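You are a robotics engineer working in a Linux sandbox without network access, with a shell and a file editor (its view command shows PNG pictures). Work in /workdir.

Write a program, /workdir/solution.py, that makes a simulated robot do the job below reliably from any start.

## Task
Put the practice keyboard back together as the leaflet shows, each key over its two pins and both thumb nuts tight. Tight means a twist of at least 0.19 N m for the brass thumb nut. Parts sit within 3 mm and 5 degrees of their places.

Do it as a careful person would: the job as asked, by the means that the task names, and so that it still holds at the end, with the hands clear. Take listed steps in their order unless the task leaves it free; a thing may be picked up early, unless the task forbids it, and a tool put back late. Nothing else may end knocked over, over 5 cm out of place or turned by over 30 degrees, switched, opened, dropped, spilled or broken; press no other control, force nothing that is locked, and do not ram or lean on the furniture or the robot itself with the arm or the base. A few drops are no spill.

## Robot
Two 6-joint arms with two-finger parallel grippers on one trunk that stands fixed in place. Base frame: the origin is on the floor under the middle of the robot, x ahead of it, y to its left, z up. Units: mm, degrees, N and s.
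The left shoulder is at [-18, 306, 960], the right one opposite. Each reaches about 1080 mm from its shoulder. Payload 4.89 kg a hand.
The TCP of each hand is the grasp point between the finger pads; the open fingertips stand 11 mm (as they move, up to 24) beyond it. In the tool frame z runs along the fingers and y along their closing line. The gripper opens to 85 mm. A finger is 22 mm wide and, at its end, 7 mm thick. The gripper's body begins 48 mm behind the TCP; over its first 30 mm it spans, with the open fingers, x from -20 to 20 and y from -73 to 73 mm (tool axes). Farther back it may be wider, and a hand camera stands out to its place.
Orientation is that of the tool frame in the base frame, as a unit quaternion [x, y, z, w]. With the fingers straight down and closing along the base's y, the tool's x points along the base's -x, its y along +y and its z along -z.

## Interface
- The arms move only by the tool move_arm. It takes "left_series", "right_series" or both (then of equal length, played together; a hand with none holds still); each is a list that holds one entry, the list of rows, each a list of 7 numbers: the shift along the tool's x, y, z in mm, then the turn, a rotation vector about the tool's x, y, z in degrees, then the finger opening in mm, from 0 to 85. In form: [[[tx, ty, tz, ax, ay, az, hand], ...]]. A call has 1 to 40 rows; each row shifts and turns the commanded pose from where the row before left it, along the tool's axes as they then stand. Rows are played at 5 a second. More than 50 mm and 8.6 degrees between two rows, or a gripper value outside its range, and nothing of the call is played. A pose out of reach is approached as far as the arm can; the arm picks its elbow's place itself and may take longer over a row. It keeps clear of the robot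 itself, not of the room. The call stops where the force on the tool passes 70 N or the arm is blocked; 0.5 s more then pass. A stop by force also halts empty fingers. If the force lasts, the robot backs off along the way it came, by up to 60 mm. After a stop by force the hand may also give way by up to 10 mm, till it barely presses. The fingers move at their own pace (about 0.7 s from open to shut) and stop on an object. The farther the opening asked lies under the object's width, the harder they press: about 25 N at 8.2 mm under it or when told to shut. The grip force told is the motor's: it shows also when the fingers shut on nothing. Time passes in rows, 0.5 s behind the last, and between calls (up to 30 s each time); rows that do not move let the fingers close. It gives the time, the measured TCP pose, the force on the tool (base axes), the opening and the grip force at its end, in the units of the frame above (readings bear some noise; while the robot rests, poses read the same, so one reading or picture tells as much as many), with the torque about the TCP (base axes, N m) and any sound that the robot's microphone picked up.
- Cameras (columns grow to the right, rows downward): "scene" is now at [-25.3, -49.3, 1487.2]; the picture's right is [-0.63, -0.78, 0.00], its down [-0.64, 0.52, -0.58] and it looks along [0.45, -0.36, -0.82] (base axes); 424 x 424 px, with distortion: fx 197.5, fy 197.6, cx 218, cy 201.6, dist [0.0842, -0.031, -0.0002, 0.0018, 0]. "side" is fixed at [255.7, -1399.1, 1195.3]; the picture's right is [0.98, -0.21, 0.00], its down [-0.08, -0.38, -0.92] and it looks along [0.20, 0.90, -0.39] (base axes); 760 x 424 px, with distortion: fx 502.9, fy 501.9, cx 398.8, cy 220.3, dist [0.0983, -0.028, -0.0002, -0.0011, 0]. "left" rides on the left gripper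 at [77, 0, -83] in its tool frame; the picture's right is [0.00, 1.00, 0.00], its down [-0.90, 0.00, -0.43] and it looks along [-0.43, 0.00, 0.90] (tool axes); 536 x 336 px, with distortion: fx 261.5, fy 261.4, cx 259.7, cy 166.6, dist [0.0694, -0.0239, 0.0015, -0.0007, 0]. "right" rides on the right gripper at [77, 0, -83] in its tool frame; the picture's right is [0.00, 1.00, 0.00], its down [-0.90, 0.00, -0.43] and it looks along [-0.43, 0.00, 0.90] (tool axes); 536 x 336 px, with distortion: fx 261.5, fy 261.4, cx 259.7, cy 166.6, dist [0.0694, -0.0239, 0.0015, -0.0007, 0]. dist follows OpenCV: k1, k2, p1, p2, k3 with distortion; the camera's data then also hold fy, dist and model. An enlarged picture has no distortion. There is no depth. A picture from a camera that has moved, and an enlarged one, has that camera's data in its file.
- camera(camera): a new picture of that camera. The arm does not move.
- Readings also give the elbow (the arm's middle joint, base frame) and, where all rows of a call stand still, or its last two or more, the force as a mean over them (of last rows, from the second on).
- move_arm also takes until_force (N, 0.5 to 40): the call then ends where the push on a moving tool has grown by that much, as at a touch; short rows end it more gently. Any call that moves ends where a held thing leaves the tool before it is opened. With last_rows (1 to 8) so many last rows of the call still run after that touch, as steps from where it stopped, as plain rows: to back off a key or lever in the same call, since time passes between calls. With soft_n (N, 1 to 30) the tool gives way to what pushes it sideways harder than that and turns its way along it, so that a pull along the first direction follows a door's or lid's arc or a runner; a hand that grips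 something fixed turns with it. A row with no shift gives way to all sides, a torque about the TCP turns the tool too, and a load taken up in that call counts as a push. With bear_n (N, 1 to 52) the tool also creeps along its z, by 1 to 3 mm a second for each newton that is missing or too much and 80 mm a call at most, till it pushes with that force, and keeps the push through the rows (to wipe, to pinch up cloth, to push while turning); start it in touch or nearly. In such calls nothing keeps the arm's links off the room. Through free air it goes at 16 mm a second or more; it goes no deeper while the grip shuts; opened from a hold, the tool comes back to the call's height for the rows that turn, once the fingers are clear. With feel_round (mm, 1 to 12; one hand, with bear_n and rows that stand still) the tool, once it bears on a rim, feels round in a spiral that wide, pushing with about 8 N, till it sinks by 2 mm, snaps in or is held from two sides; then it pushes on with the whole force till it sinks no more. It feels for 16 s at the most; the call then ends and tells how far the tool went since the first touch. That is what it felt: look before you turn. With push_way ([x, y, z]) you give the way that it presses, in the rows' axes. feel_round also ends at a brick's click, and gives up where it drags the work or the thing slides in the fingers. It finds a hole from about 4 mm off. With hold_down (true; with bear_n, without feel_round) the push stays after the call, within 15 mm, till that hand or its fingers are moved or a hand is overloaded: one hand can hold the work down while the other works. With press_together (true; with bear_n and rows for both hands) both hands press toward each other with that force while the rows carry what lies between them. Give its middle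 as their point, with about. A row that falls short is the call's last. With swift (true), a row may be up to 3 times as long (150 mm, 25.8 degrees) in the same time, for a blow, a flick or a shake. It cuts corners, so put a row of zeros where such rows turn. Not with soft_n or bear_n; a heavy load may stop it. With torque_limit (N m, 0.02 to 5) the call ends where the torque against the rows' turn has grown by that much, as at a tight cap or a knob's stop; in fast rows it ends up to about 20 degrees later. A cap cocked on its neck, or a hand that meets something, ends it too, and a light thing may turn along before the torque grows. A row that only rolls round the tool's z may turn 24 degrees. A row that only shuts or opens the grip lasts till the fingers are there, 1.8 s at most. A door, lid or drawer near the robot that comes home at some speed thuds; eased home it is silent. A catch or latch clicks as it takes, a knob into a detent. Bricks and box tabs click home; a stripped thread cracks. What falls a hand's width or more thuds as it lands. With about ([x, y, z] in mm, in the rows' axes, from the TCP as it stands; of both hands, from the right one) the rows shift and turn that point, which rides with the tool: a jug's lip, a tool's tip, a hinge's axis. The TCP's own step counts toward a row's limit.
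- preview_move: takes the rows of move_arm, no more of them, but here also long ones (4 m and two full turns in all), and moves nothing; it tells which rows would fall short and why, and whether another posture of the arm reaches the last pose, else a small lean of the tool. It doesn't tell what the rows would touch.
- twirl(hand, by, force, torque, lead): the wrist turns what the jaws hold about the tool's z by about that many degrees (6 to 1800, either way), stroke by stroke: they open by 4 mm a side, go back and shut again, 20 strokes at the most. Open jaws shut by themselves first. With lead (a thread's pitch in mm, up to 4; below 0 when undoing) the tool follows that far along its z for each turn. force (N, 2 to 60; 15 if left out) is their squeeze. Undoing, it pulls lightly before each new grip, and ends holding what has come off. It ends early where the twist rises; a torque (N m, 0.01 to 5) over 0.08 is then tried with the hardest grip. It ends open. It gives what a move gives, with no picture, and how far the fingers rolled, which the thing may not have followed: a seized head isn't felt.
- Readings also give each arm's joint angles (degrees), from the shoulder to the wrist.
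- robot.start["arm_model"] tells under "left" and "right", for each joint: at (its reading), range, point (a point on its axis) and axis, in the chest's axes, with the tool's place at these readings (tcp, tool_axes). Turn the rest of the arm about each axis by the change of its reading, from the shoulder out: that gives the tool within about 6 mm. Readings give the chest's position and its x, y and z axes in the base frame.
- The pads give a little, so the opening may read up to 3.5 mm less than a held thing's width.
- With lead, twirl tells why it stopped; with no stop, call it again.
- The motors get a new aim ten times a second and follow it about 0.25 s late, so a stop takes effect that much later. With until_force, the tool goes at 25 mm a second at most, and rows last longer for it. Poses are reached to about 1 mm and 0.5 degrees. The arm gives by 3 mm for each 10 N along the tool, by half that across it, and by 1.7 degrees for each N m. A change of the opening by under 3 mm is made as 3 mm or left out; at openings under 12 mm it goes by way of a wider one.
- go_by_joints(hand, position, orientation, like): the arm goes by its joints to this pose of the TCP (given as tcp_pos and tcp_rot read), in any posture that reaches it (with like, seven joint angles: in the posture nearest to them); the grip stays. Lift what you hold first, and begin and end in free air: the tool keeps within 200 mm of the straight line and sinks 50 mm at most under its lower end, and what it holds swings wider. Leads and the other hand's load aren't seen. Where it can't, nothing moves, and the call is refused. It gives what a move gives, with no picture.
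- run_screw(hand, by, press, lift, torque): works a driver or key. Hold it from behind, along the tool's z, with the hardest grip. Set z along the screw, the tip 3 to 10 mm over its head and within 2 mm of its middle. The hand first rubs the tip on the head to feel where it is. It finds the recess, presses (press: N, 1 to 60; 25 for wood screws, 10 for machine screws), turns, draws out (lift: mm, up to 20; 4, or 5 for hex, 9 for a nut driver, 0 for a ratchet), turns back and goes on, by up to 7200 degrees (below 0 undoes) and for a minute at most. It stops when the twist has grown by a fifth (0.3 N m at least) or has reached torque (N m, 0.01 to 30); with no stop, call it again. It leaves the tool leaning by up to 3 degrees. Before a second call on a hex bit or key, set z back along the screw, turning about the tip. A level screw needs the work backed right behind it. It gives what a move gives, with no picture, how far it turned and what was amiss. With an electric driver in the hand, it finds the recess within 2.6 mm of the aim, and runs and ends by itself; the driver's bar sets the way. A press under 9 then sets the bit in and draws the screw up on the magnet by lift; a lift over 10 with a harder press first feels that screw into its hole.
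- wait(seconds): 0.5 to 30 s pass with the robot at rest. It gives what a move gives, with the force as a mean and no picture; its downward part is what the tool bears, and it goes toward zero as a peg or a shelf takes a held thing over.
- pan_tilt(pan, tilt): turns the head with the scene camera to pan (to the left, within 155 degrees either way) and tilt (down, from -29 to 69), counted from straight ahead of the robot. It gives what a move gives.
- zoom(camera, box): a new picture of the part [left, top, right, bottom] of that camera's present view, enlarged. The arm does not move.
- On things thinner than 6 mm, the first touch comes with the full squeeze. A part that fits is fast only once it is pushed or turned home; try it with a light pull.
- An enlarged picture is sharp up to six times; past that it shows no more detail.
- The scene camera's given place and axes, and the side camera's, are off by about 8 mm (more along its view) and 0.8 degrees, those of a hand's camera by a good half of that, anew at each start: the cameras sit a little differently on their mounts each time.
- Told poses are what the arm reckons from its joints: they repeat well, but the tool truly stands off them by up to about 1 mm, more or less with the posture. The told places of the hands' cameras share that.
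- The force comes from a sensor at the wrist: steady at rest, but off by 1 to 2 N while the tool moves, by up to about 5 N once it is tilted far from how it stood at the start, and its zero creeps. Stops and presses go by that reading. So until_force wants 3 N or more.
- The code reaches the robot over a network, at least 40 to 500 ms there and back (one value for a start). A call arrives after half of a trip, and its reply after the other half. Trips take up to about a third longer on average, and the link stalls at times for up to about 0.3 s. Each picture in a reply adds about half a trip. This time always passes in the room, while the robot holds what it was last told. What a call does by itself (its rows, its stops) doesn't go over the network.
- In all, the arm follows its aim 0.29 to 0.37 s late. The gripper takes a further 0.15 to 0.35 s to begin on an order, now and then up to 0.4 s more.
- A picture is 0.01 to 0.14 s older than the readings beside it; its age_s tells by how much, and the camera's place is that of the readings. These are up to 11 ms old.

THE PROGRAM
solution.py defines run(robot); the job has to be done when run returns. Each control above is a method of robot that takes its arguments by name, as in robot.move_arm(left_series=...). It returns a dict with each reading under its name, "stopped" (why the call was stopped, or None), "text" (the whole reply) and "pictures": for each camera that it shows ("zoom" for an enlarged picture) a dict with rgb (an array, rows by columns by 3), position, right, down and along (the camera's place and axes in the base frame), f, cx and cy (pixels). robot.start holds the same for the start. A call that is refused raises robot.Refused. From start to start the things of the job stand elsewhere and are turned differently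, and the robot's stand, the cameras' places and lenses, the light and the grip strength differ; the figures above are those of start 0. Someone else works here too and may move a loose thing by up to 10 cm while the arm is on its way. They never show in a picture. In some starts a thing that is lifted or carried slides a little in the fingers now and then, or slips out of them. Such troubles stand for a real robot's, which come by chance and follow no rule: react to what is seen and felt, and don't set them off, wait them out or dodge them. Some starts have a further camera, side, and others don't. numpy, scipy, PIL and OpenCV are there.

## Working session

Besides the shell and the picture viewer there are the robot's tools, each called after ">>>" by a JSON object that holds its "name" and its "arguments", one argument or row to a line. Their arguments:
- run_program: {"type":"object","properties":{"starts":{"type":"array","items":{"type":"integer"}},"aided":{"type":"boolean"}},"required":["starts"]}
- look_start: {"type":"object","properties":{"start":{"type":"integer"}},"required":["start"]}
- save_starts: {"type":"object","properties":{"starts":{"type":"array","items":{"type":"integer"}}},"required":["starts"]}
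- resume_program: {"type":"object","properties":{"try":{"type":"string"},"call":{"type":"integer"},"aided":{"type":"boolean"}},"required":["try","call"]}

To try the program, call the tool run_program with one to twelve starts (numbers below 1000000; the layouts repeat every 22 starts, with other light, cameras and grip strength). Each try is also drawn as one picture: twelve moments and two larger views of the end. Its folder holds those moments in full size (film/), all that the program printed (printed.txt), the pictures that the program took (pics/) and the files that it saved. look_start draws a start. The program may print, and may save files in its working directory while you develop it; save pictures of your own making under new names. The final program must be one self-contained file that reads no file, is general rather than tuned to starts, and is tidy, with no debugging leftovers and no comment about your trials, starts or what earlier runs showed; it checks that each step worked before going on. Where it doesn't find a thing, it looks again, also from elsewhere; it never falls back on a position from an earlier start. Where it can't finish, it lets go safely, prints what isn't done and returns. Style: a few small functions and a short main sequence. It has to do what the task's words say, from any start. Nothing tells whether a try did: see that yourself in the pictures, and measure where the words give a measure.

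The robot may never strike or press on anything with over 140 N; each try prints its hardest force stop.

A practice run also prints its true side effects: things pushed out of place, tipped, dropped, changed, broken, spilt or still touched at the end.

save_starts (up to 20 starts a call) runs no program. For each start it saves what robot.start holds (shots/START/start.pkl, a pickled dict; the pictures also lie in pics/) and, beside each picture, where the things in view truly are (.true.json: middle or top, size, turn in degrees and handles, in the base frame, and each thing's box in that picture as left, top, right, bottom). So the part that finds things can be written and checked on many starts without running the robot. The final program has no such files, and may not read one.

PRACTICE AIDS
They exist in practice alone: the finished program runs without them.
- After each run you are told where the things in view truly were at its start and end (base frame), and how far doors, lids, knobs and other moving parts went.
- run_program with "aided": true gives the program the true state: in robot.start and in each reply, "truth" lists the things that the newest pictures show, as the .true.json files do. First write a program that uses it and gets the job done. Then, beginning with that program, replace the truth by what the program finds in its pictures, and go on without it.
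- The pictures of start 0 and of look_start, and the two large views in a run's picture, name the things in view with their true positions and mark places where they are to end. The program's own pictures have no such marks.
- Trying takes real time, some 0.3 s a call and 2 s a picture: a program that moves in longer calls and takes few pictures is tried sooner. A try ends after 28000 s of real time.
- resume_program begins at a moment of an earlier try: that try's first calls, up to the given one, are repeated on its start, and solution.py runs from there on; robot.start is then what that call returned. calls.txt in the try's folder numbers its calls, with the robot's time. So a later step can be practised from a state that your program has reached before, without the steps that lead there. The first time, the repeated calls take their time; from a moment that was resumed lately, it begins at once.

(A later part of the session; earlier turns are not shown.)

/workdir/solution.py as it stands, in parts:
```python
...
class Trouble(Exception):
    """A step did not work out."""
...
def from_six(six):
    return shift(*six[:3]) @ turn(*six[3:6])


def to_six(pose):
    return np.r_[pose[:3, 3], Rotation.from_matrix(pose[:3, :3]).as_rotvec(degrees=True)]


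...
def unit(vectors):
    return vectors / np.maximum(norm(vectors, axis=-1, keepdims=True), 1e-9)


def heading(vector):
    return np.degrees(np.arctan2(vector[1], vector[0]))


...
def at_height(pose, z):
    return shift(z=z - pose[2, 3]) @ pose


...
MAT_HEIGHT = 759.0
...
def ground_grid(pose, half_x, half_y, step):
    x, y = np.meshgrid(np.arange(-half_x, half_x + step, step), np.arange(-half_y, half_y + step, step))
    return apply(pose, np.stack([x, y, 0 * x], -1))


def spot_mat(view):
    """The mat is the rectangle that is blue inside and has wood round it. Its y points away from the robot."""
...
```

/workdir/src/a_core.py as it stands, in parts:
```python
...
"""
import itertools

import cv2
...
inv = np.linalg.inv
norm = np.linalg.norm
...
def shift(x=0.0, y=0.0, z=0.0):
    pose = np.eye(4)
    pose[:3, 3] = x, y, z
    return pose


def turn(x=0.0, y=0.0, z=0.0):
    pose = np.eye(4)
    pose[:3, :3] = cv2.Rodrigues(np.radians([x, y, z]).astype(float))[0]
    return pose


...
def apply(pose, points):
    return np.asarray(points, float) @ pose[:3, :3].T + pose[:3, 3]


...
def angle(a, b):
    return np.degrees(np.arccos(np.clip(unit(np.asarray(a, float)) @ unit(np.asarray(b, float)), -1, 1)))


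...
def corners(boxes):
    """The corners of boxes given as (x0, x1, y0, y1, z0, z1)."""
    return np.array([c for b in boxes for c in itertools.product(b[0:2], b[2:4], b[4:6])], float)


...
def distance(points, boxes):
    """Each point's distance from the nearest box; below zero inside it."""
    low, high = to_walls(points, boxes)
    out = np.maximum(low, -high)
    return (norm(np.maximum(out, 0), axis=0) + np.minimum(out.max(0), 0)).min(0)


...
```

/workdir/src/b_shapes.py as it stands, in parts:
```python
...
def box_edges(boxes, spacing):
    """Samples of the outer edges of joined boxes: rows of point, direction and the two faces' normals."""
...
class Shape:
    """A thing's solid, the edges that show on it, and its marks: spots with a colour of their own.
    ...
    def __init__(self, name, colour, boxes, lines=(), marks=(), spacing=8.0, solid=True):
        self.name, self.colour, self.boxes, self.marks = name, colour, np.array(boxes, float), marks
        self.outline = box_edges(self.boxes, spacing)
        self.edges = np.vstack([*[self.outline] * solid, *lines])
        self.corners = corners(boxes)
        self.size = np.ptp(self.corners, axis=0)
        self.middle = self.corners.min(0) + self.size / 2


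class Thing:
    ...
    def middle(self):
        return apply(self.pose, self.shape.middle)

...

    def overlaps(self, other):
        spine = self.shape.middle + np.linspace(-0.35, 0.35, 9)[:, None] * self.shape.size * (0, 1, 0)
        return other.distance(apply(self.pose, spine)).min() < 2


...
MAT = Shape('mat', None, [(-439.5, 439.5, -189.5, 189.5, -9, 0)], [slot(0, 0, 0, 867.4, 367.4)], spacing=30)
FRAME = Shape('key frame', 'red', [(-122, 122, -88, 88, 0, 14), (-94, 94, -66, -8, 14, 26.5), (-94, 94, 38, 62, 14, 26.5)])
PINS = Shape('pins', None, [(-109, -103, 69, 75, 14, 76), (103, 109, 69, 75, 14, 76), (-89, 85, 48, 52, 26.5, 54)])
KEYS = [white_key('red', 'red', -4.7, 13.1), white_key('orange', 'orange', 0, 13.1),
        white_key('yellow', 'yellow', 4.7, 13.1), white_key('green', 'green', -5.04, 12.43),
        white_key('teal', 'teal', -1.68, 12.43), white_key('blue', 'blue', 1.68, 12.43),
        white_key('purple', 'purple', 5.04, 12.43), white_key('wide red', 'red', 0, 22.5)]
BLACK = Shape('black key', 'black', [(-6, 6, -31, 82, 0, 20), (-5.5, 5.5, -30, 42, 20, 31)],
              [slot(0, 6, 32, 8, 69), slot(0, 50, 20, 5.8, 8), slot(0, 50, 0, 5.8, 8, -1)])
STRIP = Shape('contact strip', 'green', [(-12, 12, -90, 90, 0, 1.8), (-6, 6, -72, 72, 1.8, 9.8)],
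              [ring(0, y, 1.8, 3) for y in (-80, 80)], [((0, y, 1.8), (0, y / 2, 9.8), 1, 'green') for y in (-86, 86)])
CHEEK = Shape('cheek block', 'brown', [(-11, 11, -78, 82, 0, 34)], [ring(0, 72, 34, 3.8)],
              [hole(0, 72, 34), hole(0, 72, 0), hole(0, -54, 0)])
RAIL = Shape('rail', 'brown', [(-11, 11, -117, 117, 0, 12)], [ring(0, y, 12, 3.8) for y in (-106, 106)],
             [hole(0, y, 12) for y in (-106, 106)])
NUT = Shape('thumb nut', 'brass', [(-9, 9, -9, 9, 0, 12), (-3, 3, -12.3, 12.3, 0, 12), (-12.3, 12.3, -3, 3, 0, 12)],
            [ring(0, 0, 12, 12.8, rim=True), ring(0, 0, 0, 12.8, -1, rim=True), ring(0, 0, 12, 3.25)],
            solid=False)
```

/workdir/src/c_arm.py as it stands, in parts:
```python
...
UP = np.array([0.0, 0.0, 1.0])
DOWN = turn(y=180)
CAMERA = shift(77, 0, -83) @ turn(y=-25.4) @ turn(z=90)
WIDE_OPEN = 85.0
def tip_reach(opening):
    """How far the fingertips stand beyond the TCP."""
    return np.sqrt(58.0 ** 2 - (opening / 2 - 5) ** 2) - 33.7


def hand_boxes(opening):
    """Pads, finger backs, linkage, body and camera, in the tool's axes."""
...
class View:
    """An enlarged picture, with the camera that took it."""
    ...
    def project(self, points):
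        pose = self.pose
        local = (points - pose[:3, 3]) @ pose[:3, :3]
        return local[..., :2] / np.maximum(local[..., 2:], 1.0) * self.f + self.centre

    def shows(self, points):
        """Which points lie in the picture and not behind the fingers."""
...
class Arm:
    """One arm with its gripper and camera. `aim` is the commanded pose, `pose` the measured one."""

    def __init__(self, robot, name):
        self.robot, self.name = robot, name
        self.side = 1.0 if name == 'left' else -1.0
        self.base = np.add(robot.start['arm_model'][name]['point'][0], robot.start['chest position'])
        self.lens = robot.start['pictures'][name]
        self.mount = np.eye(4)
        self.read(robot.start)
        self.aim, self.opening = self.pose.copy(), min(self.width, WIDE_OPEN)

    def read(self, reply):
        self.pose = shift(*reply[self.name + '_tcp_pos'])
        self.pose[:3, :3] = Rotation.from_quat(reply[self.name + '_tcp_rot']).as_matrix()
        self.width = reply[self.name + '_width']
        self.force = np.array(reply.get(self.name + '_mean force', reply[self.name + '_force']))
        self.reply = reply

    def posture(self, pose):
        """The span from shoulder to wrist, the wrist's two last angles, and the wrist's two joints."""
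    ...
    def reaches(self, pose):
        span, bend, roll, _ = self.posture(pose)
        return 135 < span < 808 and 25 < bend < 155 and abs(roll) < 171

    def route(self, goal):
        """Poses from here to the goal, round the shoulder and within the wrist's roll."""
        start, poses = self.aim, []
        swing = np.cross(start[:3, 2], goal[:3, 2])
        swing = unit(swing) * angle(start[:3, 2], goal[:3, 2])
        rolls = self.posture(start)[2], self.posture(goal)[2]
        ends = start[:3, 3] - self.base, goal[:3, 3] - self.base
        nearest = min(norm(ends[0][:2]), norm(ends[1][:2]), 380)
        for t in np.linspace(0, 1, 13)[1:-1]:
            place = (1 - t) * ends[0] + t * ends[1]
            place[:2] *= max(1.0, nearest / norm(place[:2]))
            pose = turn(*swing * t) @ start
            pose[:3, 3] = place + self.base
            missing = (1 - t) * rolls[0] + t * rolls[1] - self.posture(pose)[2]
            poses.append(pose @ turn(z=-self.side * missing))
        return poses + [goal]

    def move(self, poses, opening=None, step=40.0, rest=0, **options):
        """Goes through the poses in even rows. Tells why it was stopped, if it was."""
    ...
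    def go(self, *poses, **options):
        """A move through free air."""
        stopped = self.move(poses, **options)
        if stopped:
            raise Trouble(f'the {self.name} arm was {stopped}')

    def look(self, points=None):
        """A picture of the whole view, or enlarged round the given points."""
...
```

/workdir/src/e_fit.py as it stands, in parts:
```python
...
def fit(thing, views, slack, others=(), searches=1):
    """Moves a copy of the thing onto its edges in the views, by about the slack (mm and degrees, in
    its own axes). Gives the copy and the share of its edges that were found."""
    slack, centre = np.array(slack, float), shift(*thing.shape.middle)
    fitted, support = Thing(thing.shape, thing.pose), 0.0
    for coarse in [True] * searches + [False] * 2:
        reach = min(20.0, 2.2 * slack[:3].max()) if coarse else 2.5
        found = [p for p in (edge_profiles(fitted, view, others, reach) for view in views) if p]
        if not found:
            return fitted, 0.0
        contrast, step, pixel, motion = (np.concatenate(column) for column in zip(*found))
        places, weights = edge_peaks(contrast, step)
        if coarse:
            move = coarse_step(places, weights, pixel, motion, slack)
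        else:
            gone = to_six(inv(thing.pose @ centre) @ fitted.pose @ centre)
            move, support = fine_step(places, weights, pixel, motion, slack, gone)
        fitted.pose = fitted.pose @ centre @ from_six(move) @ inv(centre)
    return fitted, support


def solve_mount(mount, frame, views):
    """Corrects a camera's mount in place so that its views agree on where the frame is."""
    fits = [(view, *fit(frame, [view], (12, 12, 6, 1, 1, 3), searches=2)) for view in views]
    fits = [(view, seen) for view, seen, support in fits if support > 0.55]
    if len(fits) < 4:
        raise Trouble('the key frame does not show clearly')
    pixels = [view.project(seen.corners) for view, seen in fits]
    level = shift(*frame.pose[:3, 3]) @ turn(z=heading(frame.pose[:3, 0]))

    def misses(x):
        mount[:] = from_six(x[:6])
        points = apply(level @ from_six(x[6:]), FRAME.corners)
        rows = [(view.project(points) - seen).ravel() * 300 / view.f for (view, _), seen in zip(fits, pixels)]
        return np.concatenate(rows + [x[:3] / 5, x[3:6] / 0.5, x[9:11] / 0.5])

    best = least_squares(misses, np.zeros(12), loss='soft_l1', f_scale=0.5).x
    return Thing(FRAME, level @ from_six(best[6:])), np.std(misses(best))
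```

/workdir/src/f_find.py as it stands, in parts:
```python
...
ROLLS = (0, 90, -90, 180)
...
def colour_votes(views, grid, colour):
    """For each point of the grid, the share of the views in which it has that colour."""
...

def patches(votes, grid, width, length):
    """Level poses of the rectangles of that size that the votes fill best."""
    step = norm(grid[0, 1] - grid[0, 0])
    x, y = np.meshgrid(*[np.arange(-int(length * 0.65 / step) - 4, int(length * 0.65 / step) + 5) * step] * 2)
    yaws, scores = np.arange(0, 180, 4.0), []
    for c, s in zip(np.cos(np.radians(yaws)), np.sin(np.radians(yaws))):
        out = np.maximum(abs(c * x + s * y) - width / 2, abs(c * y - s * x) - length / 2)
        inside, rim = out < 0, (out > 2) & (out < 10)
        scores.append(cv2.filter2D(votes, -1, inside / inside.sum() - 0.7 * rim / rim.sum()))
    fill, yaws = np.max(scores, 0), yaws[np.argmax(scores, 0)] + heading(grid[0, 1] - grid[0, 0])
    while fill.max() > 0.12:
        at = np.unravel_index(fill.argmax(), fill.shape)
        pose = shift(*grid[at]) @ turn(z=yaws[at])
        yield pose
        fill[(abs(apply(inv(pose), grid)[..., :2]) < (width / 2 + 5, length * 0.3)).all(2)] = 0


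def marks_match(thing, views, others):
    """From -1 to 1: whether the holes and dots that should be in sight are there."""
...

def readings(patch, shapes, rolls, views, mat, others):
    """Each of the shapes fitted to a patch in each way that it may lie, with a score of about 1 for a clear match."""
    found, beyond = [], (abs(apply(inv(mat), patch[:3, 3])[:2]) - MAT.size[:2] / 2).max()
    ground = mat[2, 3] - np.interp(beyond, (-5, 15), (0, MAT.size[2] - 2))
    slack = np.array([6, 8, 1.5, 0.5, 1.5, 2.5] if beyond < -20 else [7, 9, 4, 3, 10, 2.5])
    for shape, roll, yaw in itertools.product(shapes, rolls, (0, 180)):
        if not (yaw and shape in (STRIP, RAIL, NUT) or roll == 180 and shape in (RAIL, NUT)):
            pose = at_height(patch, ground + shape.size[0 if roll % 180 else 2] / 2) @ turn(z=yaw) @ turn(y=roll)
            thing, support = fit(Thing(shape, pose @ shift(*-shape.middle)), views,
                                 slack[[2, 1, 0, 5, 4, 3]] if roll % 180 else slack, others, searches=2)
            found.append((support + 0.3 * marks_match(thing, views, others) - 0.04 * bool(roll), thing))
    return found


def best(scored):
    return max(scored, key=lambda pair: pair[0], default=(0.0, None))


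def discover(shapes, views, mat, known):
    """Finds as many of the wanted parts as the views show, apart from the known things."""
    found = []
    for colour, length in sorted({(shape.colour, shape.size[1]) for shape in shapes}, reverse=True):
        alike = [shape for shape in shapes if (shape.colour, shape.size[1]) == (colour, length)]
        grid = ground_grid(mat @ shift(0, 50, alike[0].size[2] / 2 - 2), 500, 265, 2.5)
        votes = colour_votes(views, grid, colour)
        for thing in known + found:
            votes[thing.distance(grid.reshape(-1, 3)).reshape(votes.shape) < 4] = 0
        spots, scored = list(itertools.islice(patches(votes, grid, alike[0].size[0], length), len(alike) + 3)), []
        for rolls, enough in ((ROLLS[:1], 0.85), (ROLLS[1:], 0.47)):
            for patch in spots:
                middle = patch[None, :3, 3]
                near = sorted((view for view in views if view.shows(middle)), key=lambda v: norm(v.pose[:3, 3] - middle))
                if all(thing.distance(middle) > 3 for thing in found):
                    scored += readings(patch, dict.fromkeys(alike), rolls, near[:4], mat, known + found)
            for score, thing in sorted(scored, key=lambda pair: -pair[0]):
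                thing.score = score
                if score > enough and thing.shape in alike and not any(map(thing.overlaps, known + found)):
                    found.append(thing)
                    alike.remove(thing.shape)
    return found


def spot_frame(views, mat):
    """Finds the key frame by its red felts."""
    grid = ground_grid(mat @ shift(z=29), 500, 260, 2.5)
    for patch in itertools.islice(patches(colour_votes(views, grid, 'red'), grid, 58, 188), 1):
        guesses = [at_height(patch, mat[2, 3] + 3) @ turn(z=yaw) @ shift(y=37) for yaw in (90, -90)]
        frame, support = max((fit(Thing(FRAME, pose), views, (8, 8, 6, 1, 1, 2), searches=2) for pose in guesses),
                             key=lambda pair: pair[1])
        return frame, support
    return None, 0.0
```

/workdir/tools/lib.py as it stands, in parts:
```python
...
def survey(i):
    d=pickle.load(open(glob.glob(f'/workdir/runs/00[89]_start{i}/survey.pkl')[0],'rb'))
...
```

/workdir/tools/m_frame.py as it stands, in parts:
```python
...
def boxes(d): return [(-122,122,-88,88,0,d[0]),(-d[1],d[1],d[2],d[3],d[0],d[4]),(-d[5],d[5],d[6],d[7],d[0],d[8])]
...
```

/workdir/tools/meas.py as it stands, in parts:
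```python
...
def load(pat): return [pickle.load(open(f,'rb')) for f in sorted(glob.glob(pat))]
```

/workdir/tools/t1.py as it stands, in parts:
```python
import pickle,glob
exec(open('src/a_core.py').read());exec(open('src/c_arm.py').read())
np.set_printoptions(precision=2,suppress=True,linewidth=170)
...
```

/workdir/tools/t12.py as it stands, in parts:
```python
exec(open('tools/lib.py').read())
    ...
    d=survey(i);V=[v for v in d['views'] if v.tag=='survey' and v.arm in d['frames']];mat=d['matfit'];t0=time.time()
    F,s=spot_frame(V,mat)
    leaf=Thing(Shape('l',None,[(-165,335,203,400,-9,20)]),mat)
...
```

```bash
cd /workdir; python - <<'E'
s=open('src/a_core.py').read()
s=s.replace("import itertools\n","import functools\nimport itertools\n")
open('src/a_core.py','w').write(s)
s=open('src/b_shapes.py').read()
s=s.replace("""    def overlaps(self, other):""","""    def gap(self, other):
        return min(a.distance(apply(b.pose, b.shape.skin)).min() for a, b in ((self, other), (other, self)))

    def overlaps(self, other):""")
s=s.replace("""        self.outline = box_edges(self.boxes, spacing)
        self.edges = np.vstack([*[self.outline] * solid, *lines])
        self.corners = corners(boxes)
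""","""        outline = box_edges(self.boxes, spacing)
        self.edges = np.vstack([*[outline] * solid, *lines])
        self.corners = corners(boxes)
        self.skin = np.vstack([self.corners, outline[:, 0]])
""")
s=s.replace("(-89, 85, 48, 52, 26.5, 54)])","(-89, 85, 48, 52, 26.5, 54),\n                            (-76, 53, -20, -14, 26.5, 37.5)])")
s+='''TABLE = Shape('table', None, [(-480, 480, -220, 600, -40, -9), (-700, 700, 305, 600, -9, 110)], spacing=60)
LEAFLET = Shape('leaflet', None, [(-165, 335, 0, 150, -80, 340)], spacing=15)
TWINS = {STRIP: (0, 180), RAIL: (0, 180), NUT: range(0, 360, 30)}

# The leaflet's steps: a part, its seat on the frame, and how far over the seat it meets its first pin.
STEPS = ([(STRIP, shift(0, 15, 14) @ turn(z=90), 9)]
         + [(key, shift(-82.25 + 23.5 * k, 0, 26.5), 27.5) for k, key in enumerate(KEYS)]
         + [(BLACK, shift(x, 0, 26.5), 27.5) for x in (-72.85, -44.65, -3.36, 23.5, 50.36)]
         + [(CHEEK, shift(x, 0, 14), 62) for x in (-106, 106)]
         + [(RAIL, shift(0, 72, 48) @ turn(z=90), 28)]
         + [(NUT, shift(x, 72, 60), 16) for x in (-106, 106)])


'''
s=s.replace("solid=False)\n\n\nTABLE","solid=False)\nTABLE")
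open('src/b_shapes.py','w').write(s)
E
cat > src/g_plan.py <<'E'
# ---------------------------------------------------------------- planning

class Bench:
    """The arms, and what is known of the mat, the key frame and the parts."""

    def __init__(self, robot):
        self.robot, self.arms = robot, [Arm(robot, 'right'), Arm(robot, 'left')]
        self.mat, self.frame, self.loose, self.seated = None, None, [], []

    def other(self, arm):
        return self.arms[arm is self.arms[0]]

    def furniture(self):
        """The mat, the table with what stands at its back, and the leaflet that leans behind the mat."""
        return [Thing(MAT, self.mat), Thing(TABLE, self.mat), Thing(LEAFLET, self.mat @ shift(0, 205, -9) @ turn(x=-30))]

    def keyboard(self):
        if self.frame is None:
            return []
        return [Thing(shape, self.frame @ seat) for shape, seat in [(FRAME, shift()), (PINS, shift())] + self.seated]

    def things(self, but=None):
        return [thing for thing in self.keyboard() + self.loose if thing is not but]


@functools.cache
def hand_shape(opening):
    return Shape('hand', None, hand_boxes(opening))


def has_room(arm, pose, opening, obstacles, margin):
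    """Whether the arm reaches the pose with its hand and wrist clear of the obstacles."""
    if not arm.reaches(pose):
        return False
    hand, wrist = Thing(hand_shape(round(opening)), pose), arm.posture(pose)[3]
    return all(thing.distance(wrist).min() > 68 and (thing.distance(pose[None, :3, 3]) > 220 or hand.gap(thing) > margin)
               for thing in obstacles)


class Grip:
    """A way to hold a part. `pose` is the tool's, in the part's axes; with no roll it comes from the part's top."""

    def __init__(self, shape, y, depth, flip, pitch=0, roll=0):
        box = shape.boxes[-1]
        if roll % 180:
            box = np.r_[box[:4], 0, box[5]]
        self.width, height = (box[1::2] - box[::2])[[2, 0] if roll % 180 else [0, 2]]
        rise = height / 2 - depth + 8 * abs(np.sin(np.radians(pitch)))
        self.pose = (shift(box[:2].mean(), y, box[4:].mean()) @ turn(y=roll) @ shift(z=rise) @ turn(z=flip)
                     @ turn(z=90) @ DOWN @ turn(y=pitch) @ shift(z=-tip_reach(self.width)))
        self.about = dict(y=y, depth=depth, flip=flip, pitch=pitch, roll=roll)


def grips(shape, depths, pitches, roll=0):
    """Grips with their costs: best is a deep, upright one near the middle, with an end of the part in view."""
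    low, high = shape.boxes[-1, 2:4]
    for flip, y, depth, pitch in itertools.product((0, 180), range(-100, 101, 10), depths, pitches):
        if low + 12 <= y <= high - 8 or y == 0:
            unseen = max(0.0, abs(shape.middle[1] + shape.size[1] / 2 * (1 if flip else -1) - y) - 82)
            cost = abs(y - shape.middle[1]) / 10 + unseen / 3 + abs(pitch) / 5 + (max(depths) - depth) * 0.4
            yield cost, Grip(shape, y, depth, flip, pitch, roll)


def cheapest_first(options):
    return [option[1:] for option in sorted(options, key=lambda option: option[0])]


def twins(thing):
    """The poses in which a part fills the same room."""
    return [thing.pose @ turn(z=yaw) for yaw in TWINS.get(thing.shape, (0,))]


def way_in(arm, thing, grip, play, obstacles, margin):
    """The twin pose of the thing at which the hand can come down to the grip with that much play, if any."""
    for pose in sorted(twins(thing), key=lambda twin: abs(arm.posture(twin @ grip.pose)[2])):
        tool = pose @ grip.pose
        if arm.reaches(shift(z=100) @ tool) and has_room(arm, tool, grip.width + play, obstacles, margin):
            return pose
    return None


def plan_transfer(bench, thing, seat):
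    """An arm and a grip that suit a part both where it lies and at its seat, the play of the open
    fingers, and how far over the seat they have to let go."""
    around = bench.furniture() + bench.things(but=thing)
    pitches = (0,) if thing.shape is NUT else (0, -10, 10, -20, 20)
    options = [(cost + drop * 0.6 + (14 - play) / 2 + norm(thing.middle - arm.base) / 200, arm, grip, play, drop)
               for cost, grip in grips(thing.shape, (9, 7, 5.5), pitches) for arm in bench.arms if arm.calibrated
               for play in (14, 7) for drop in (0, 2, 4, 6.5)]
    at_part = functools.cache(lambda arm, grip, play: way_in(arm, thing, grip, play, around, 1.5) is not None)
    at_seat = functools.cache(lambda arm, grip, drop: way_in(
        arm, Thing(thing.shape, bench.frame @ shift(z=drop) @ seat), grip, 4, around, 0.6) is not None)
    return next(((arm, grip, play, drop) for arm, grip, play, drop in cheapest_first(options)
                 if at_part(arm, grip, play) and at_seat(arm, grip, drop)), None)


E
cat >> tools/lib.py <<'E'
SH={s.name:s for s in KEYS+[BLACK,STRIP,CHEEK,RAIL,NUT,FRAME]}
class Fake:
    def __init__(s,st): s.start=st
def bench_of(i):
    d=survey(i);b=Bench(Fake(d['start']));b.mat=d['matfit'];f=pickle.load(open(f'/workdir/cal/found{i}.pkl','rb'))
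    b.frame=f[0][1];b.loose=[Thing(SH[n],p) for n,p in f[1:]]
    for a in b.arms: a.calibrated=any(v.arm==a.name and v.tag=='survey' for v in d['views'])
    return b
E
cat > tools/t14.py <<'E'
exec(open('tools/lib.py').read())
for i in map(int,sys.argv[1:]):
    b=bench_of(i);t0=time.time();out=[]
    for k,(shape,seat,entry) in enumerate(STEPS):
        c=[t for t in b.loose if t.shape is shape]
        if c:
            t=c[0]
            if angle(t.pose[:3,2],UP)<50:
                p=plan_transfer(b,t,seat)
                if p is None: out.append(f"\n    NO {shape.name} d={[int(norm((t.middle-a.base)[:2])) for a in b.arms]} off-radial={90-abs(90-angle(t.pose[:3,1]*[1,1,0],(t.middle-b.arms[0].base)*[1,1,0])):.0f} at {apply(inv(b.mat),t.middle).round()} gap {min(t.gap(o) for o in b.things(t)):.0f}")
                elif len(sys.argv)<3 or p[1].about['pitch'] or p[2]<14: out.append(f"{shape.name[:6]}:{p[0].name[0]}{list(p[1].about.values())[:4]}{p[2:]}")
            b.loose.remove(t)
        b.seated.append((shape,seat))
    print(i,[int(norm((b.frame[:3,3]-a.base)[:2])) for a in b.arms if a.calibrated],'%.0fs'%(time.time()-t0),' '.join(out))
E
export OMP_NUM_THREADS=1; python tools/t14.py 0; python tools/t12.py 1 3 4 5 8 9 10 11 12 15 16 18 | cut -c1-150;  python tools/t14.py $(seq 1 21)
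```

```text
0 [431] 3s contac:r[-10, 7, 0, 0](14, 0) red do:r[0, 9, 0, 0](14, 0) orange:r[0, 5.5, 180, 0](14, 0) yellow:r[0, 5.5, 0, 0](14, 0) green :r[0, 5.5, 0, 0](14, 6.5) teal d:r[0, 5.5, 0, 0](14, 0) blue d:r[0, 5.5, 0, 0](14, 0) purple:r[0, 5.5, 0, 10](14, 0) wide r:r[0, 5.5, 0, 0](14, 6.5) black :r[30, 9, 0, 0](14, 0) black :r[30, 9, 0, 0](14, 0) black :r[30, 9, 0, 0](14, 0) black :r[30, 5.5, 0, 0](14, 0) black :r[30, 5.5, 0, 0](14, 0) cheek :r[0, 7, 0, 0](14, 6.5) cheek :r[0, 7, 0, 0](14, 6.5) rail:r[-40, 5.5, 0, 0](14, 0) thumb :r[0, 9, 0, 0](14, 0) thumb :r[0, 9, 0, 0](14, 0)
1 frame 0.83 12.6s missing [] bad [] low [] tilt []
3 frame 0.84 12.3s missing [] bad [] low [] tilt []
4 frame 0.80 10.9s missing ['purple dot key'] bad [] low [] tilt []
5 frame 0.90 10.9s missing ['green dot key'] bad [] low [] tilt []
8 frame 0.86 12.9s missing ['rail'] bad [] low [] tilt []
9 frame 0.89 12.3s missing [] bad [('teal dot key', 1, -90)] low [] tilt [('teal d', 88)]
10 frame 0.85 12.0s missing ['cheek block'] bad [] low [] tilt []
11 frame 0.78 11.5s missing [] bad [('black key', 4, 0)] low [] tilt []
12 frame 0.85 11.8s missing [] bad [] low [] tilt []
15 frame 0.80 11.4s missing [] bad [] low [] tilt []
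16 frame 0.82 11.0s missing [] bad [] low [] tilt [('teal d', 7)]
18 frame 0.87 11.6s missing [] bad [] low [] tilt []
1 [705, 791] 4s 
    NO rail d=[958, 1121] off-radial=69 at [345.  76.   6.] gap 73 
    NO thumb nut d=[1041, 1119] off-radial=27 at [314. 189.   6.] gap 126 
    NO thumb nut d=[956, 969] off-radial=20 at [165. 161.   7.] gap 95
2 [675, 826] 3s 
    NO thumb nut d=[913, 1022] off-radial=26 at [192. 130.   6.] gap 119 
    NO thumb nut d=[1038, 1192] off-radial=33 at [355. 181.   6.] gap 252
3 [498] 2s 
4 [740, 721] 4s 
    NO thumb nut d=[920, 1136] off-radial=35 at [417.  21.   7.] gap 241 
    NO thumb nut d=[954, 957] off-radial=19 at [198. 170.   6.] gap 100
5 [625, 754] 3s 
6 [459] 2s 
7 [408] 3s 
8 [714, 810] 4s 
    NO thumb nut d=[907, 1000] off-radial=24 at [167. 141.   6.] gap 58 
    NO thumb nut d=[983, 1249] off-radial=41 at [434.  59.   6.] gap 300
9 [677, 840] 5s 
    NO contact strip d=[1065, 1219] off-radial=62 at [328. 149.   5.] gap 52 black :r[30, 9, 0, -20](14, 0) 
    NO thumb nut d=[951, 1091] off-radial=30 at [211.  87.   7.] gap 115 
    NO thumb nut d=[1009, 1222] off-radial=37 at [349.  65.   7.] gap 241
10 [464] 3s 
11 [607, 740] 4s 
12 [660, 812] 6s 
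    NO contact strip d=[926, 1078] off-radial=77 at [205. 113.   5.] gap 66 
    NO rail d=[1068, 1244] off-radial=33 at [360. 181.   7.] gap 97 
    NO thumb nut d=[943, 1273] off-radial=46 at [418. -33.   7.] gap 360
13 [697, 829] 5s rail:r[-40, 7, 0, -10](14, 2) 
    NO thumb nut d=[1045, 1147] off-radial=29 at [346. 175.   5.] gap 190 
    NO thumb nut d=[948, 938] off-radial=18 at [131. 163.   6.] gap 110
14 [728, 740] 4s contac:r[-10, 5.5, 0, -20](14, 4) rail:r[-40, 7, 0, -10](14, 2) 
    NO thumb nut d=[967, 996] off-radial=21 at [155. 161.   6.] gap 123 
    NO thumb nut d=[898, 1186] off-radial=41 at [390. -61.   6.] gap 351
15 [751, 738] 4s rail:r[-60, 5.5, 0, -20](14, 2) 
    NO thumb nut d=[1035, 1095] off-radial=26 at [337. 145.   6.] gap 214
16 [671, 808] 5s rail:r[-40, 5.5, 0, -20](14, 2)
17 [395] 3s 
18 [710, 755] 4s rail:r[-40, 7, 0, -10](14, 2) 
    NO thumb nut d=[925, 924] off-radial=18 at [123. 142.   6.] gap 127 
    NO thumb nut d=[1006, 1095] off-radial=27 at [298. 157.   7.] gap 230
19 [414] 3s black :r[30, 9, 0, 0](7, 0)
20 [491, 640] 5s 
21 [642] 3s rail:r[-90, 9, 0, -20](14, 0) 
    NO thumb nut d=[926, 1085] off-radial=31 at [162. 157.   6.] gap 135 
    NO thumb nut d=[983, 1326] off-radial=48 at [421.  20.   6.] gap 289
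```

```bash
cd /workdir; python - <<'E'
s=open('src/f_find.py').read()
a=s.index("        for thing in known + found:\n            votes");b=s.index("            for score, thing in sorted(scored")
s=s[:a]+'''        for rolls, enough, apart in ((ROLLS[:1], 0.85, 0.7), (ROLLS, 0.65, 0.7), (ROLLS, 0.45, 0.25)):
            if not alike:
                break
            for thing in known + found:
                votes[thing.distance(grid.reshape(-1, 3)).reshape(votes.shape) < 4] = 0
            spots = itertools.islice(patches(votes, grid, alike[0].size[0], length, apart), len(alike) + 2)
            scored = [pair for patch in spots
                      for pair in readings(patch, dict.fromkeys(alike), rolls, views, mat, known + found)]
'''+s[b:]
s=s.replace("def patches(votes, grid, width, length):","def patches(votes, grid, width, length, apart=0.7):").replace("length * 0.3)).all(2)","length * apart)).all(2)")
s=s.replace('''    found, beyond = [], (abs(apply(inv(mat), patch[:3, 3])[:2]) - MAT.size[:2] / 2).max()
''','''    found, views = [], nearest_views(views, patch[:3, 3])
    beyond = (abs(apply(inv(mat), patch[:3, 3])[:2]) - MAT.size[:2] / 2).max()
''')
s=s.replace("def readings(",'''def nearest_views(views, point):
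    return sorted((view for view in views if view.shows(point[None])), key=lambda v: norm(v.pose[:3, 3] - point))[:4]


def readings(''')
s=s.replace('''def best(scored):
    return max(scored, key=lambda pair: pair[0], default=(0.0, None))


''','')
s=s.replace("thing, support = fit(","support, thing = fit(")
a=s.index("def spot_frame")
s=s[:a]+'''def spot_frame(views, mat):
    """Finds the key frame by the wider of its red felts."""
    grid = ground_grid(mat @ shift(z=29), 500, 260, 2.5)
    spots = itertools.islice(patches(colour_votes(views, grid, 'red'), grid, 58, 188), 1)
    return best(fit(Thing(FRAME, at_height(patch, mat[2, 3] + 3) @ turn(z=yaw) @ shift(y=37)),
                    nearest_views(views, patch[:3, 3]), (8, 8, 6, 1, 1, 2), searches=2)
                for patch in spots for yaw in (90, -90))


'''
open('src/f_find.py','w').write(s)
s=open('src/e_fit.py').read()
s=s.replace("return fitted, 0.0","return 0.0, fitted").replace("return fitted, support","return support, fitted").replace("Gives the copy and the share of its edges that were found.","Gives the share of its edges that were found, and the copy.")
a=s.index("def solve_mount")
s=s[:a]+'''def best(scored):
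    return max(scored, key=lambda pair: pair[0], default=(0.0, None))


def solve_mount(mount, frame, views):
    """Corrects a camera's mount in place so that its views agree on the frame's pose.
    Gives that pose and how many of the views agree."""
    fits = [best(fit(Thing(FRAME, frame @ shift(x, y)), [view], (9, 9, 6, 1, 1, 2), searches=2)
                 for x in (-14, 0, 14) for y in (-14, 0, 14)) for view in views]
    pixels = [(view, view.project(seen.corners)) for view, (support, seen) in zip(views, fits) if support > 0.55]
    level = shift(*frame[:3, 3]) @ turn(z=heading(frame[:3, 0]))

    def misses(x):
        mount[:] = from_six(x[:6])
        points = apply(level @ from_six(x[6:]), FRAME.corners)
        rows = [(view.project(points) - seen).ravel() * 300 / view.f for view, seen in pixels]
        return np.concatenate([x[:3] / 5, x[3:6] / 0.5, x[9:11] / 0.5] + rows)

    solution = least_squares(misses, np.zeros(12), loss='soft_l1', f_scale=0.5).x
    return level @ from_six(solution[6:]), (misses(solution)[8:].reshape(-1, 48).std(1) < 0.8).sum()


'''
open('src/e_fit.py','w').write(s)
s=open('src/c_arm.py').read()
s=s.replace("        self.mount = np.eye(4)\n        self.read","        self.mount, self.calibrated, self.held = np.eye(4), False, None\n        self.read")
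s=s.replace('''`aim` is the commanded pose, `pose` the measured one."""''','''`aim` is the commanded pose, `pose` the measured one,
    and `held` the part in the fingers, in the tool's axes."""''')
s=s.replace('''    def route(self, goal):''','''    def raised(self, pose, height):
        """The pose, lifted till the hand and what it holds are over that height."""
        points = np.vstack([corners(hand_boxes(0))] + ([self.held.corners] if self.held else []))
        return shift(z=max(0.0, height - apply(pose, points)[:, 2].min())) @ pose

    def route(self, goal):''')
open('src/c_arm.py','w').write(s)
s=open('src/g_plan.py').read()
s=s.replace("+ (max(depths) - depth) * 0.4","+ (max(depths) - depth) * 0.7 + (not flip)").replace("drop * 0.6","drop * 0.4").replace("(0, 2, 4, 6.5)","(0, 1.5, 3.5, 5, 6.5)")
open('src/g_plan.py','w').write(s)
E
cat > src/h_look.py <<'E'
# ---------------------------------------------------------------- looking round

CRUISE = MAT_HEIGHT + 95


def rise(arm, **options):
    """Straight up, till the hand and what it holds are over everything on the mat."""
    if arm.raised(arm.aim, CRUISE)[2, 3] > arm.aim[2, 3] + 1:
        arm.go(arm.raised(arm.aim, CRUISE), **options)


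def cruise(arm, goal, opening=None):
    """Takes the hand to a pose, or as far down toward it as is clear of everything on the mat."""
    rise(arm)
    arm.go(*(arm.raised(pose, CRUISE) for pose in arm.route(goal)), opening=opening, rest=2)


def park(arm):
    home = shift(330, arm.side * 640, 1100) @ turn(z=arm.side * 30) @ DOWN
    if not np.allclose(arm.aim, home, atol=0.01):
        arm.go(at_height(arm.aim, max(arm.aim[2, 3], 1000)))
        cruise(arm, home)


def travel(bench, arm, goal, opening=None):
    park(bench.other(arm))
    cruise(arm, goal, opening)


def view_from(bench, arm, target, far, yaw, tilt=(0, 0, 0), aside=0.0, points=None):
    """Looks at the target from a pose as near to the wanted one as the arm and the room allow."""
    inward = np.cross(unit((target - arm.base) * (1, 1, 0)), UP)
    sight = shift(*-apply(CAMERA, (aside, -0.18 * far, far)))
    for lean, spin in cheapest_first((abs(lean) + abs(spin) / 5, lean, spin)
                                     for lean in range(-30, 50, 10) for spin in range(-175, 180, 25)):
        pose = shift(*target) @ turn(*inward * lean) @ turn(*tilt) @ turn(z=yaw + spin) @ DOWN @ sight
        if has_room(arm, pose, WIDE_OPEN, bench.furniture(), 40):
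            travel(bench, arm, pose, WIDE_OPEN)
            return [arm.look(points)]
    return []


def arm_for(bench, point, arms):
    """The arm nearest to a point, with a preference for the one nearest to the mat."""
    main = min(arms, key=lambda arm: norm(bench.mat[:3, 3] - arm.base))
    return min(arms, key=lambda arm: norm(point - arm.base) - 200 * (arm is main))


def wide_views(bench, spots, arms, far=330):
    """Whole pictures of spots on the mat, first with one arm and then with the other."""
    spots = apply(bench.mat, [(u, v, 0) for u, v in spots])
    return [view for arm in arms for spot in spots if arm_for(bench, spot, arms) is arm
            for view in view_from(bench, arm, spot, far, heading(bench.mat[:3, 1]))]


def survey(bench, arms, columns=5):
    spots = [(u, v) for k, u in enumerate(np.linspace(420, -420, columns)) for v in (-130, 130)[::1 - 2 * (k % 2)]]
    return wide_views(bench, spots, arms, far=430 - 20 * columns)


def close_views(bench, thing):
    """Enlarged pictures of a part from its two sides."""
    arm = arm_for(bench, thing.middle, bench.seeing())
    along = unit(thing.pose[:3, 1] * (1, 1, 0))
    around = np.vstack([thing.corners + offset for offset in corners([(-15, 15, -15, 15, 0, 0)])])
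    return [view for tilt in (-24, 24) for view in
            view_from(bench, arm, thing.middle, 270, heading(thing.middle - arm.base), along * tilt, points=around)]


def calibrate(bench, arm):
    """Learns how the hand's camera sits on its mount, from six views of the key frame."""
    frame = Thing(FRAME, bench.frame)
    yaw, views = heading(frame.middle - arm.base), []
    for far in (290, 340):
        for spin, pitch, roll, aside in ((-75, 0, 0, 0), (0, -25, 0, -110), (0, 22, 0, 0),
                                         (0, 0, -20, 110), (0, 0, 20, -110), (75, 0, 0, 0)):
            tilt = apply(turn(z=yaw), (roll, pitch, 0))
            views += view_from(bench, arm, frame.middle, far, yaw + spin, tilt, aside, frame.corners)
        pose, agreeing = solve_mount(arm.mount, solve_mount(arm.mount, bench.frame, views)[0], views)
        LOG('calibrate', arm.name, len(views), agreeing, to_six(arm.mount), to_six(pose))
        if agreeing >= max(5, 0.7 * len(views)):
            bench.frame, arm.calibrated = pose, True
            return


def take_stock(bench, views):
    """Forgets the loose parts that the views should show and don't, and searches them for missing ones."""
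    for thing in list(bench.loose):
        near = [view for view in nearest_views(views, thing.middle) if view.shows(thing.corners).all()]
        if near and fit(thing, near, (1, 1, 1, 0.3, 0.3, 0.3), bench.things(but=thing), searches=0)[0] < 0.4:
            LOG('gone', thing.shape.name)
            bench.loose.remove(thing)
    missing = [shape for shape, _, _ in STEPS[len(bench.seated):]]
    for thing in bench.loose:
        missing.remove(thing.shape)
    bench.loose += discover(missing, views, bench.mat, bench.things() + bench.furniture()[2:])
    LOG('stock', len(bench.loose) + len(bench.seated), 'sought', len(missing), keep=views)


def look_over(bench):
    """Finds the mat, the key frame and the parts, and calibrates the cameras of the arms that are near."""
    bench.mat = at_height(spot_mat(View(bench.robot.start['pictures']['scene'])), MAT_HEIGHT)
    for columns in (5, 7):
        views = survey(bench, bench.arms, columns)
        for arm in bench.arms[::-1]:
            frame = spot_frame(views, bench.mat)[1]
            if frame and any(view.mount is arm.mount for view in views):
                bench.frame = bench.frame if bench.seeing() else frame.pose
                calibrate(bench, arm)
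        views = [view for view in views if any(view.mount is arm.mount for arm in bench.seeing())]
        support, mat = fit(Thing(MAT, bench.mat), views, (12, 12, 0.5, 0.05, 0.05, 1), searches=4)
        if support > 0.5:
            bench.mat = shift(*mat.pose[:3, 3]) @ turn(z=heading(mat.pose[:3, 0]))
            return take_stock(bench, views)
    raise Trouble('the mat with the key frame was not found')


def locate(bench, shape):
    """A close look at a loose part of that shape. Where it isn't there, it is sought nearby and then everywhere."""
    for attempt in range(6):
        alike = [thing for thing in bench.loose if thing.shape is shape]
        if not alike:
            take_stock(bench, survey(bench, bench.seeing(), columns=6 + attempt % 3))
            continue
        thing = max(alike, key=lambda part: part.pose[2, 2] * 50 + min(25, *map(part.gap, bench.things(but=part))))
        bench.loose.remove(thing)
        views, others = close_views(bench, thing), bench.things()
        patch = shift(*thing.middle) @ turn(z=heading(thing.pose[:3, 1]) - 90)
        score, seen = best([rated(thing, views, (3, 3, 3, 2, 4, 2), others)]
                           + readings(patch, [shape], ROLLS, views, bench.mat, others))
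        LOG('close', round(score, 2), to_six(inv(thing.pose) @ seen.pose), 'z', seen.middle[2] - bench.mat[2, 3], keep=views, things=[seen])
        if score > 0.55:
            bench.loose.append(seen)
            return seen
        u, v, _ = apply(inv(bench.mat), thing.middle)
        take_stock(bench, wide_views(bench, [(u - 80, v - 40), (u, v + 40), (u + 80, v - 40)], bench.seeing(), far=300))
    raise Trouble(f'the {shape.name} was not found')


def see_frame(bench, views, hiding=()):
    """Follows the key frame, which slides easily."""
    others = bench.things()[1:] + list(hiding)
    support, frame = fit(Thing(FRAME, bench.frame), views, (3, 3, 0.7, 0.15, 0.15, 1), others)
    if support < 0.55:
        support, frame = best(fit(Thing(FRAME, bench.frame @ shift(x, y)), views, (8, 8, 0.7, 0.15, 0.15, 4), others, 2)
                              for x in range(-100, 101, 20) for y in range(-100, 101, 20))
    LOG('   frame', round(support, 2), to_six(inv(bench.frame) @ frame.pose))
    if support < 0.5:
        raise Trouble('the key frame does not show clearly')
    bench.frame = frame.pose


def see_held(arm, view):
    """Finds how the part lies in the fingers, where it may have slid or swung."""
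    shape, slack = arm.held.shape, (0.7, 4, 1.5, 1.5, 0.3, 0.5)
    tips = shift(z=tip_reach(arm.width) - 4)
    scored = [fit(Thing(shape, arm.pose @ tips @ turn(y=swing) @ inv(tips) @ arm.held.pose @ shift(y=slide)), [view], slack)
              for swing in (0, -7, 7, -14, 14) for slide in (0, -12, 12)]
    support, thing = best([(scored[0][0] + 0.04, scored[0][1])] + scored[1:])
    LOG('   held', round(support, 2), to_six(inv(arm.pose @ arm.held.pose) @ thing.pose), keep=[view], things=[thing])
    if support < 0.4:
        raise Trouble(f'the {shape.name} does not show clearly in the fingers')
    arm.held = Thing(shape, inv(arm.pose) @ thing.pose)
    return thing


E
cat > src/i_act.py <<'E'
# ---------------------------------------------------------------- handling parts

def settle(arm, goal):
    """Corrects the aim for what the arm stands off it, on the way to a goal nearby."""
    return arm.aim @ inv(arm.pose) @ goal


def close_on(arm, grip, shape):
    arm.go(arm.aim, opening=0)
    if abs(arm.width - grip.width) > 3.5:
        raise Trouble(f'the fingers missed the {shape.name}')
    arm.held = Thing(shape, inv(grip.pose))


def let_go(arm, play):
    arm.go(arm.aim, opening=arm.width + play, rest=2)
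    arm.held = None


def pick(bench, arm, thing, grip, play):
    others = bench.things(but=thing)
    thing.pose = way_in(arm, thing, grip, play, bench.furniture() + others, 1.5)
    travel(bench, arm, thing.pose @ grip.pose, grip.width + play)
    arm.go(shift(z=45) @ thing.pose @ grip.pose, rest=2)
    view = arm.look()
    support, seen = fit(thing, [view], (1.5, 1.5, 0.7, 0.3, 0.3, 0.7), others)
    LOG('pregrasp', grip.about, play, round(support, 2), to_six(inv(thing.pose) @ seen.pose), 'servo', to_six(inv(arm.aim) @ arm.pose), keep=[view], things=[seen])
    if support < 0.4:
        raise Trouble(f'the {thing.shape.name} is no longer where it was')
    goal = seen.pose @ grip.pose
    arm.go(shift(z=20) @ goal, rest=1)
    arm.move([settle(arm, goal)], step=3, until_force=5)
    LOG('   down', arm.reply['stopped'], to_six(inv(goal) @ arm.pose))
    if arm.pose[2, 3] > goal[2, 3] + 3:
        raise Trouble(f'the fingers met something over the {thing.shape.name}')
    close_on(arm, grip, thing.shape)
    LOG('   closed', arm.width, arm.force)
    rise(arm, step=20)
    bench.loose.remove(thing)


def line_up(bench, arm, over):
    """Steers the held part to a pose over the frame, until a picture of both shows it there."""
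    for _ in range(6):
        view = arm.look()
        part = see_held(arm, view)
        see_frame(bench, [view], [part])
        goal = min(twins(Thing(part.shape, bench.frame @ over)), key=lambda twin: angle(twin[:3, 0], part.pose[:3, 0]))
        miss = abs(apply(inv(goal), part.corners) - part.shape.corners).max(0)
        LOG('   miss', miss, 'servo', to_six(inv(arm.aim) @ arm.pose))
        if (miss < (0.5, 0.6, 1.5)).all():
            return
        arm.go(goal @ inv(part.pose) @ arm.aim, step=12, rest=2)
    raise Trouble(f'the {arm.held.shape.name} could not be lined up')


def lower_on(bench, arm, seat, entry, drop):
    """Lowers the held part over its pins, feeling for anything in its way."""
    for _ in range(3):
        line_up(bench, arm, shift(z=entry + 4) @ seat)
        over, start = arm.aim, arm.pose
        arm.move([shift(z=drop - entry - 4) @ over], step=2, until_force=5)
        LOG('lowered', arm.reply['stopped'], to_six(inv(start) @ arm.pose), 'of', entry + 4 - drop, arm.force)
        if start[2, 3] - arm.pose[2, 3] > entry + 4 - max(drop + 1.5, 4):
            return
        arm.go(over, step=8, rest=2)
    raise Trouble(f'the {arm.held.shape.name} does not go over its pins')


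def height_over_seat(bench, shape, seat):
    """Looks at a part that was let go over its seat."""
    thing = Thing(shape, bench.frame @ seat)
    views = close_views(bench, thing)
    see_frame(bench, views, [thing])
    support, seen = best(fit(Thing(shape, bench.frame @ shift(z=z) @ seat), views, (1, 1, 3, 2, 1, 0.5), bench.keyboard(), 2)
                         for z in (0, 6))
    LOG('seated', round(support, 2), to_six(inv(bench.frame @ seat) @ seen.pose), keep=views, things=[seen])


def assemble(bench, shape, seat, entry):
    thing = locate(bench, shape)
    arm, grip, play, drop = plan_transfer(bench, thing, seat)
    pick(bench, arm, thing, grip, play)
    goal = way_in(arm, Thing(shape, bench.frame @ shift(z=drop) @ seat), grip, 4, bench.furniture() + bench.things(), 0.6)
    travel(bench, arm, goal @ grip.pose)
    if shape is NUT: return nut_test(bench, arm, seat, entry)
    lower_on(bench, arm, seat, entry, drop)
    let_go(arm, 4)
    rise(arm, step=20)
    height_over_seat(bench, shape, seat)
    bench.seated.append((shape, seat))


E
python - <<'E'
s=open('/workdir/src/f_find.py').read()
s=s.replace('''            support, thing = fit(Thing(shape, pose @ shift(*-shape.middle)), views,
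                                 slack[[2, 1, 0, 5, 4, 3]] if roll % 180 else slack, others, searches=2)
            found.append((support + 0.3 * marks_match(thing, views, others) - 0.04 * bool(roll), thing))
''','''            found.append(rated(Thing(shape, pose @ shift(*-shape.middle)), views,
                               slack[[2, 1, 0, 5, 4, 3]] if roll % 180 else slack, others))
''').replace("def readings(",'''def rated(guess, views, slack, others):
    """A fit with a score by its edges and marks, of about 1 for a clear match."""
    support, thing = fit(guess, views, slack, others, searches=2)
    return support + 0.3 * marks_match(thing, views, others) - 0.04 * (thing.pose[2, 2] < 0.5), thing


def readings(''').replace(", with a score of about 1 for a clear match.\"\"\"\n    found, views",".\"\"\"\n    found, views")
open('/workdir/src/f_find.py','w').write(s)
s=open('/workdir/src/g_plan.py').read()
s=s.replace("    def furniture(self):","    def seeing(self):\n        return [arm for arm in self.arms if arm.calibrated]\n\n    def furniture(self):").replace("for arm in bench.arms if arm.calibrated\n               for play","for arm in bench.seeing()\n               for play")
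open('/workdir/src/g_plan.py','w').write(s)
E
git init -q . 2>/dev/null; printf 'runs\nshots\npics\nview\nstart0\n' > .gitignore; mv src/x_collect.py tools/
cat > src/x_dev.py <<'E'
import pickle, base64, zlib, time, traceback
np.set_printoptions(precision=2, suppress=True, linewidth=190)
DEV = dict(n=0, calls=0, bench=None, t0=time.time(), clock=0)
def LOG(*a, keep=None, things=()):
    tag = ''
    if keep is not None:
        DEV['n'] += 1; tag = f" #{DEV['n']}"
        pickle.dump(dict(views=[dict(v.__dict__, rgb=v.rgb.astype(np.uint8)) for v in keep], things=[(t.shape.name, t.pose) for t in things],
                         state=STATE(), text=' '.join(map(str, a))), open(f"k{DEV['n']:03d}.pkl", 'wb'))
    open('log.txt', 'a').write(f"[{DEV['calls']}|{DEV['clock']:.0f}|{time.time() - DEV['t0']:.0f}] " + ' '.join(map(str, a)) + tag + '\n')
def STATE():
    b = DEV['bench']
    return dict(mat=b.mat, frame=b.frame, loose=[(t.shape.name, t.pose) for t in b.loose], seated=len(b.seated),
                arms=[dict(mount=a.mount, calibrated=a.calibrated, aim=a.aim, opening=a.opening, held=a.held and (a.held.shape.name, a.held.pose)) for a in b.arms],
                start={'arm_model': b.robot.start['arm_model'], 'chest position': b.robot.start['chest position'],
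                       'lens': {a.name: dict({k: a.lens[k] for k in ('f', 'cx', 'cy')}, size=a.lens['rgb'].shape) for a in b.arms}})
class Counting:
    def __init__(s, robot): s.r = robot; s.start = dict(robot.start); s.Refused = robot.Refused
    def __getattr__(s, k):
        def call(**kw):
            DEV['calls'] += 1; r = getattr(s.r, k)(**kw); DEV['clock'] = r.get('clock', DEV['clock'])
            if r.get('stopped') or r.get('sound') or 'hear' in r['text'] or 'sound' in r['text']:
                LOG('   !', k, r.get('stopped'), [l for l in r['text'].splitlines() if 'sound' in l or 'hear' in l])
            return r
        return call
def dev_bench(robot):
    robot = Counting(robot)
    if RESUME:
        st = pickle.loads(zlib.decompress(base64.b64decode(RESUME))); SH = {s.name: s for s, _, _ in STEPS}
        robot.start.update(st['start']); robot.start['pictures'] = {n: dict(l, rgb=np.zeros(l['size'])) for n, l in st['start']['lens'].items()}
    b = DEV['bench'] = Bench(robot)
    if RESUME:
        b.mat, b.frame, b.loose, b.seated = st['mat'], st['frame'], [Thing(SH[n], p) for n, p in st['loose']], [s[:2] for s in STEPS[:st['seated']]]
        for a, d in zip(b.arms, st['arms']):
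            a.__dict__.update(d); a.held = a.held and Thing(SH[a.held[0]], a.held[1])
    return b
E
cat > src/y_main.py <<'E'
def nut_test(bench, arm, seat, entry):
    line_up(bench, arm, shift(z=entry + 4) @ seat)
    arm.go(arm.aim)
    LOG('NUT', keep=[])
    raise Trouble('nut')

def run(robot):
    bench = dev_bench(robot)
    try:
        if not RESUME: look_over(bench)
        for shape, seat, entry in STEPS[len(bench.seated):]:
            bench.arms[0].go(bench.arms[0].aim)
            LOG('=== STEP', len(bench.seated), shape.name, keep=[])
            assemble(bench, shape, seat, entry)
    except Exception:
        LOG(traceback.format_exc()); print(traceback.format_exc()[-600:])
E
cat > tools/build.py <<'E'
import sys,glob,pickle,zlib,base64
res=None
if len(sys.argv)>1: res=base64.b64encode(zlib.compress(pickle.dumps(pickle.load(open(sys.argv[1],'rb'))['state']))).decode()
open('/workdir/solution.py','w').write(''.join(open(f).read() for f in sorted(glob.glob('/workdir/src/*.py')))+f'\nRESUME = {res!r}\n')
E
echo "def LOG(*a,**k): print(*a)" >> tools/lib.py
sed -i 's/F,s=spot_frame/s,F=spot_frame/' tools/t12.py
python tools/build.py; python -m pyflakes solution.py 2>&1 | head; OMP_NUM_THREADS=1 python tools/t12.py 4 5 8 10 21 13 2
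```

```text
python3.13: No module named pyflakes
4 frame 0.87 13.6s missing [] bad [] low [] tilt []
5 frame 0.92 11.7s missing [] bad [] low [] tilt []
8 frame 0.88 12.6s missing ['rail'] bad [] low [] tilt []
10 frame 0.85 11.7s missing [] bad [] low [] tilt []
21 frame 0.82 15.3s missing [] bad [] low [] tilt []
13 frame 0.81 14.6s missing [] bad [('black key', 565, 92)] low [('black ', '0.46')] tilt [('thumb ', 8), ('black ', 68)]
2 frame 0.82 13.3s missing [] bad [] low [] tilt [('cheek ', 89)]
```

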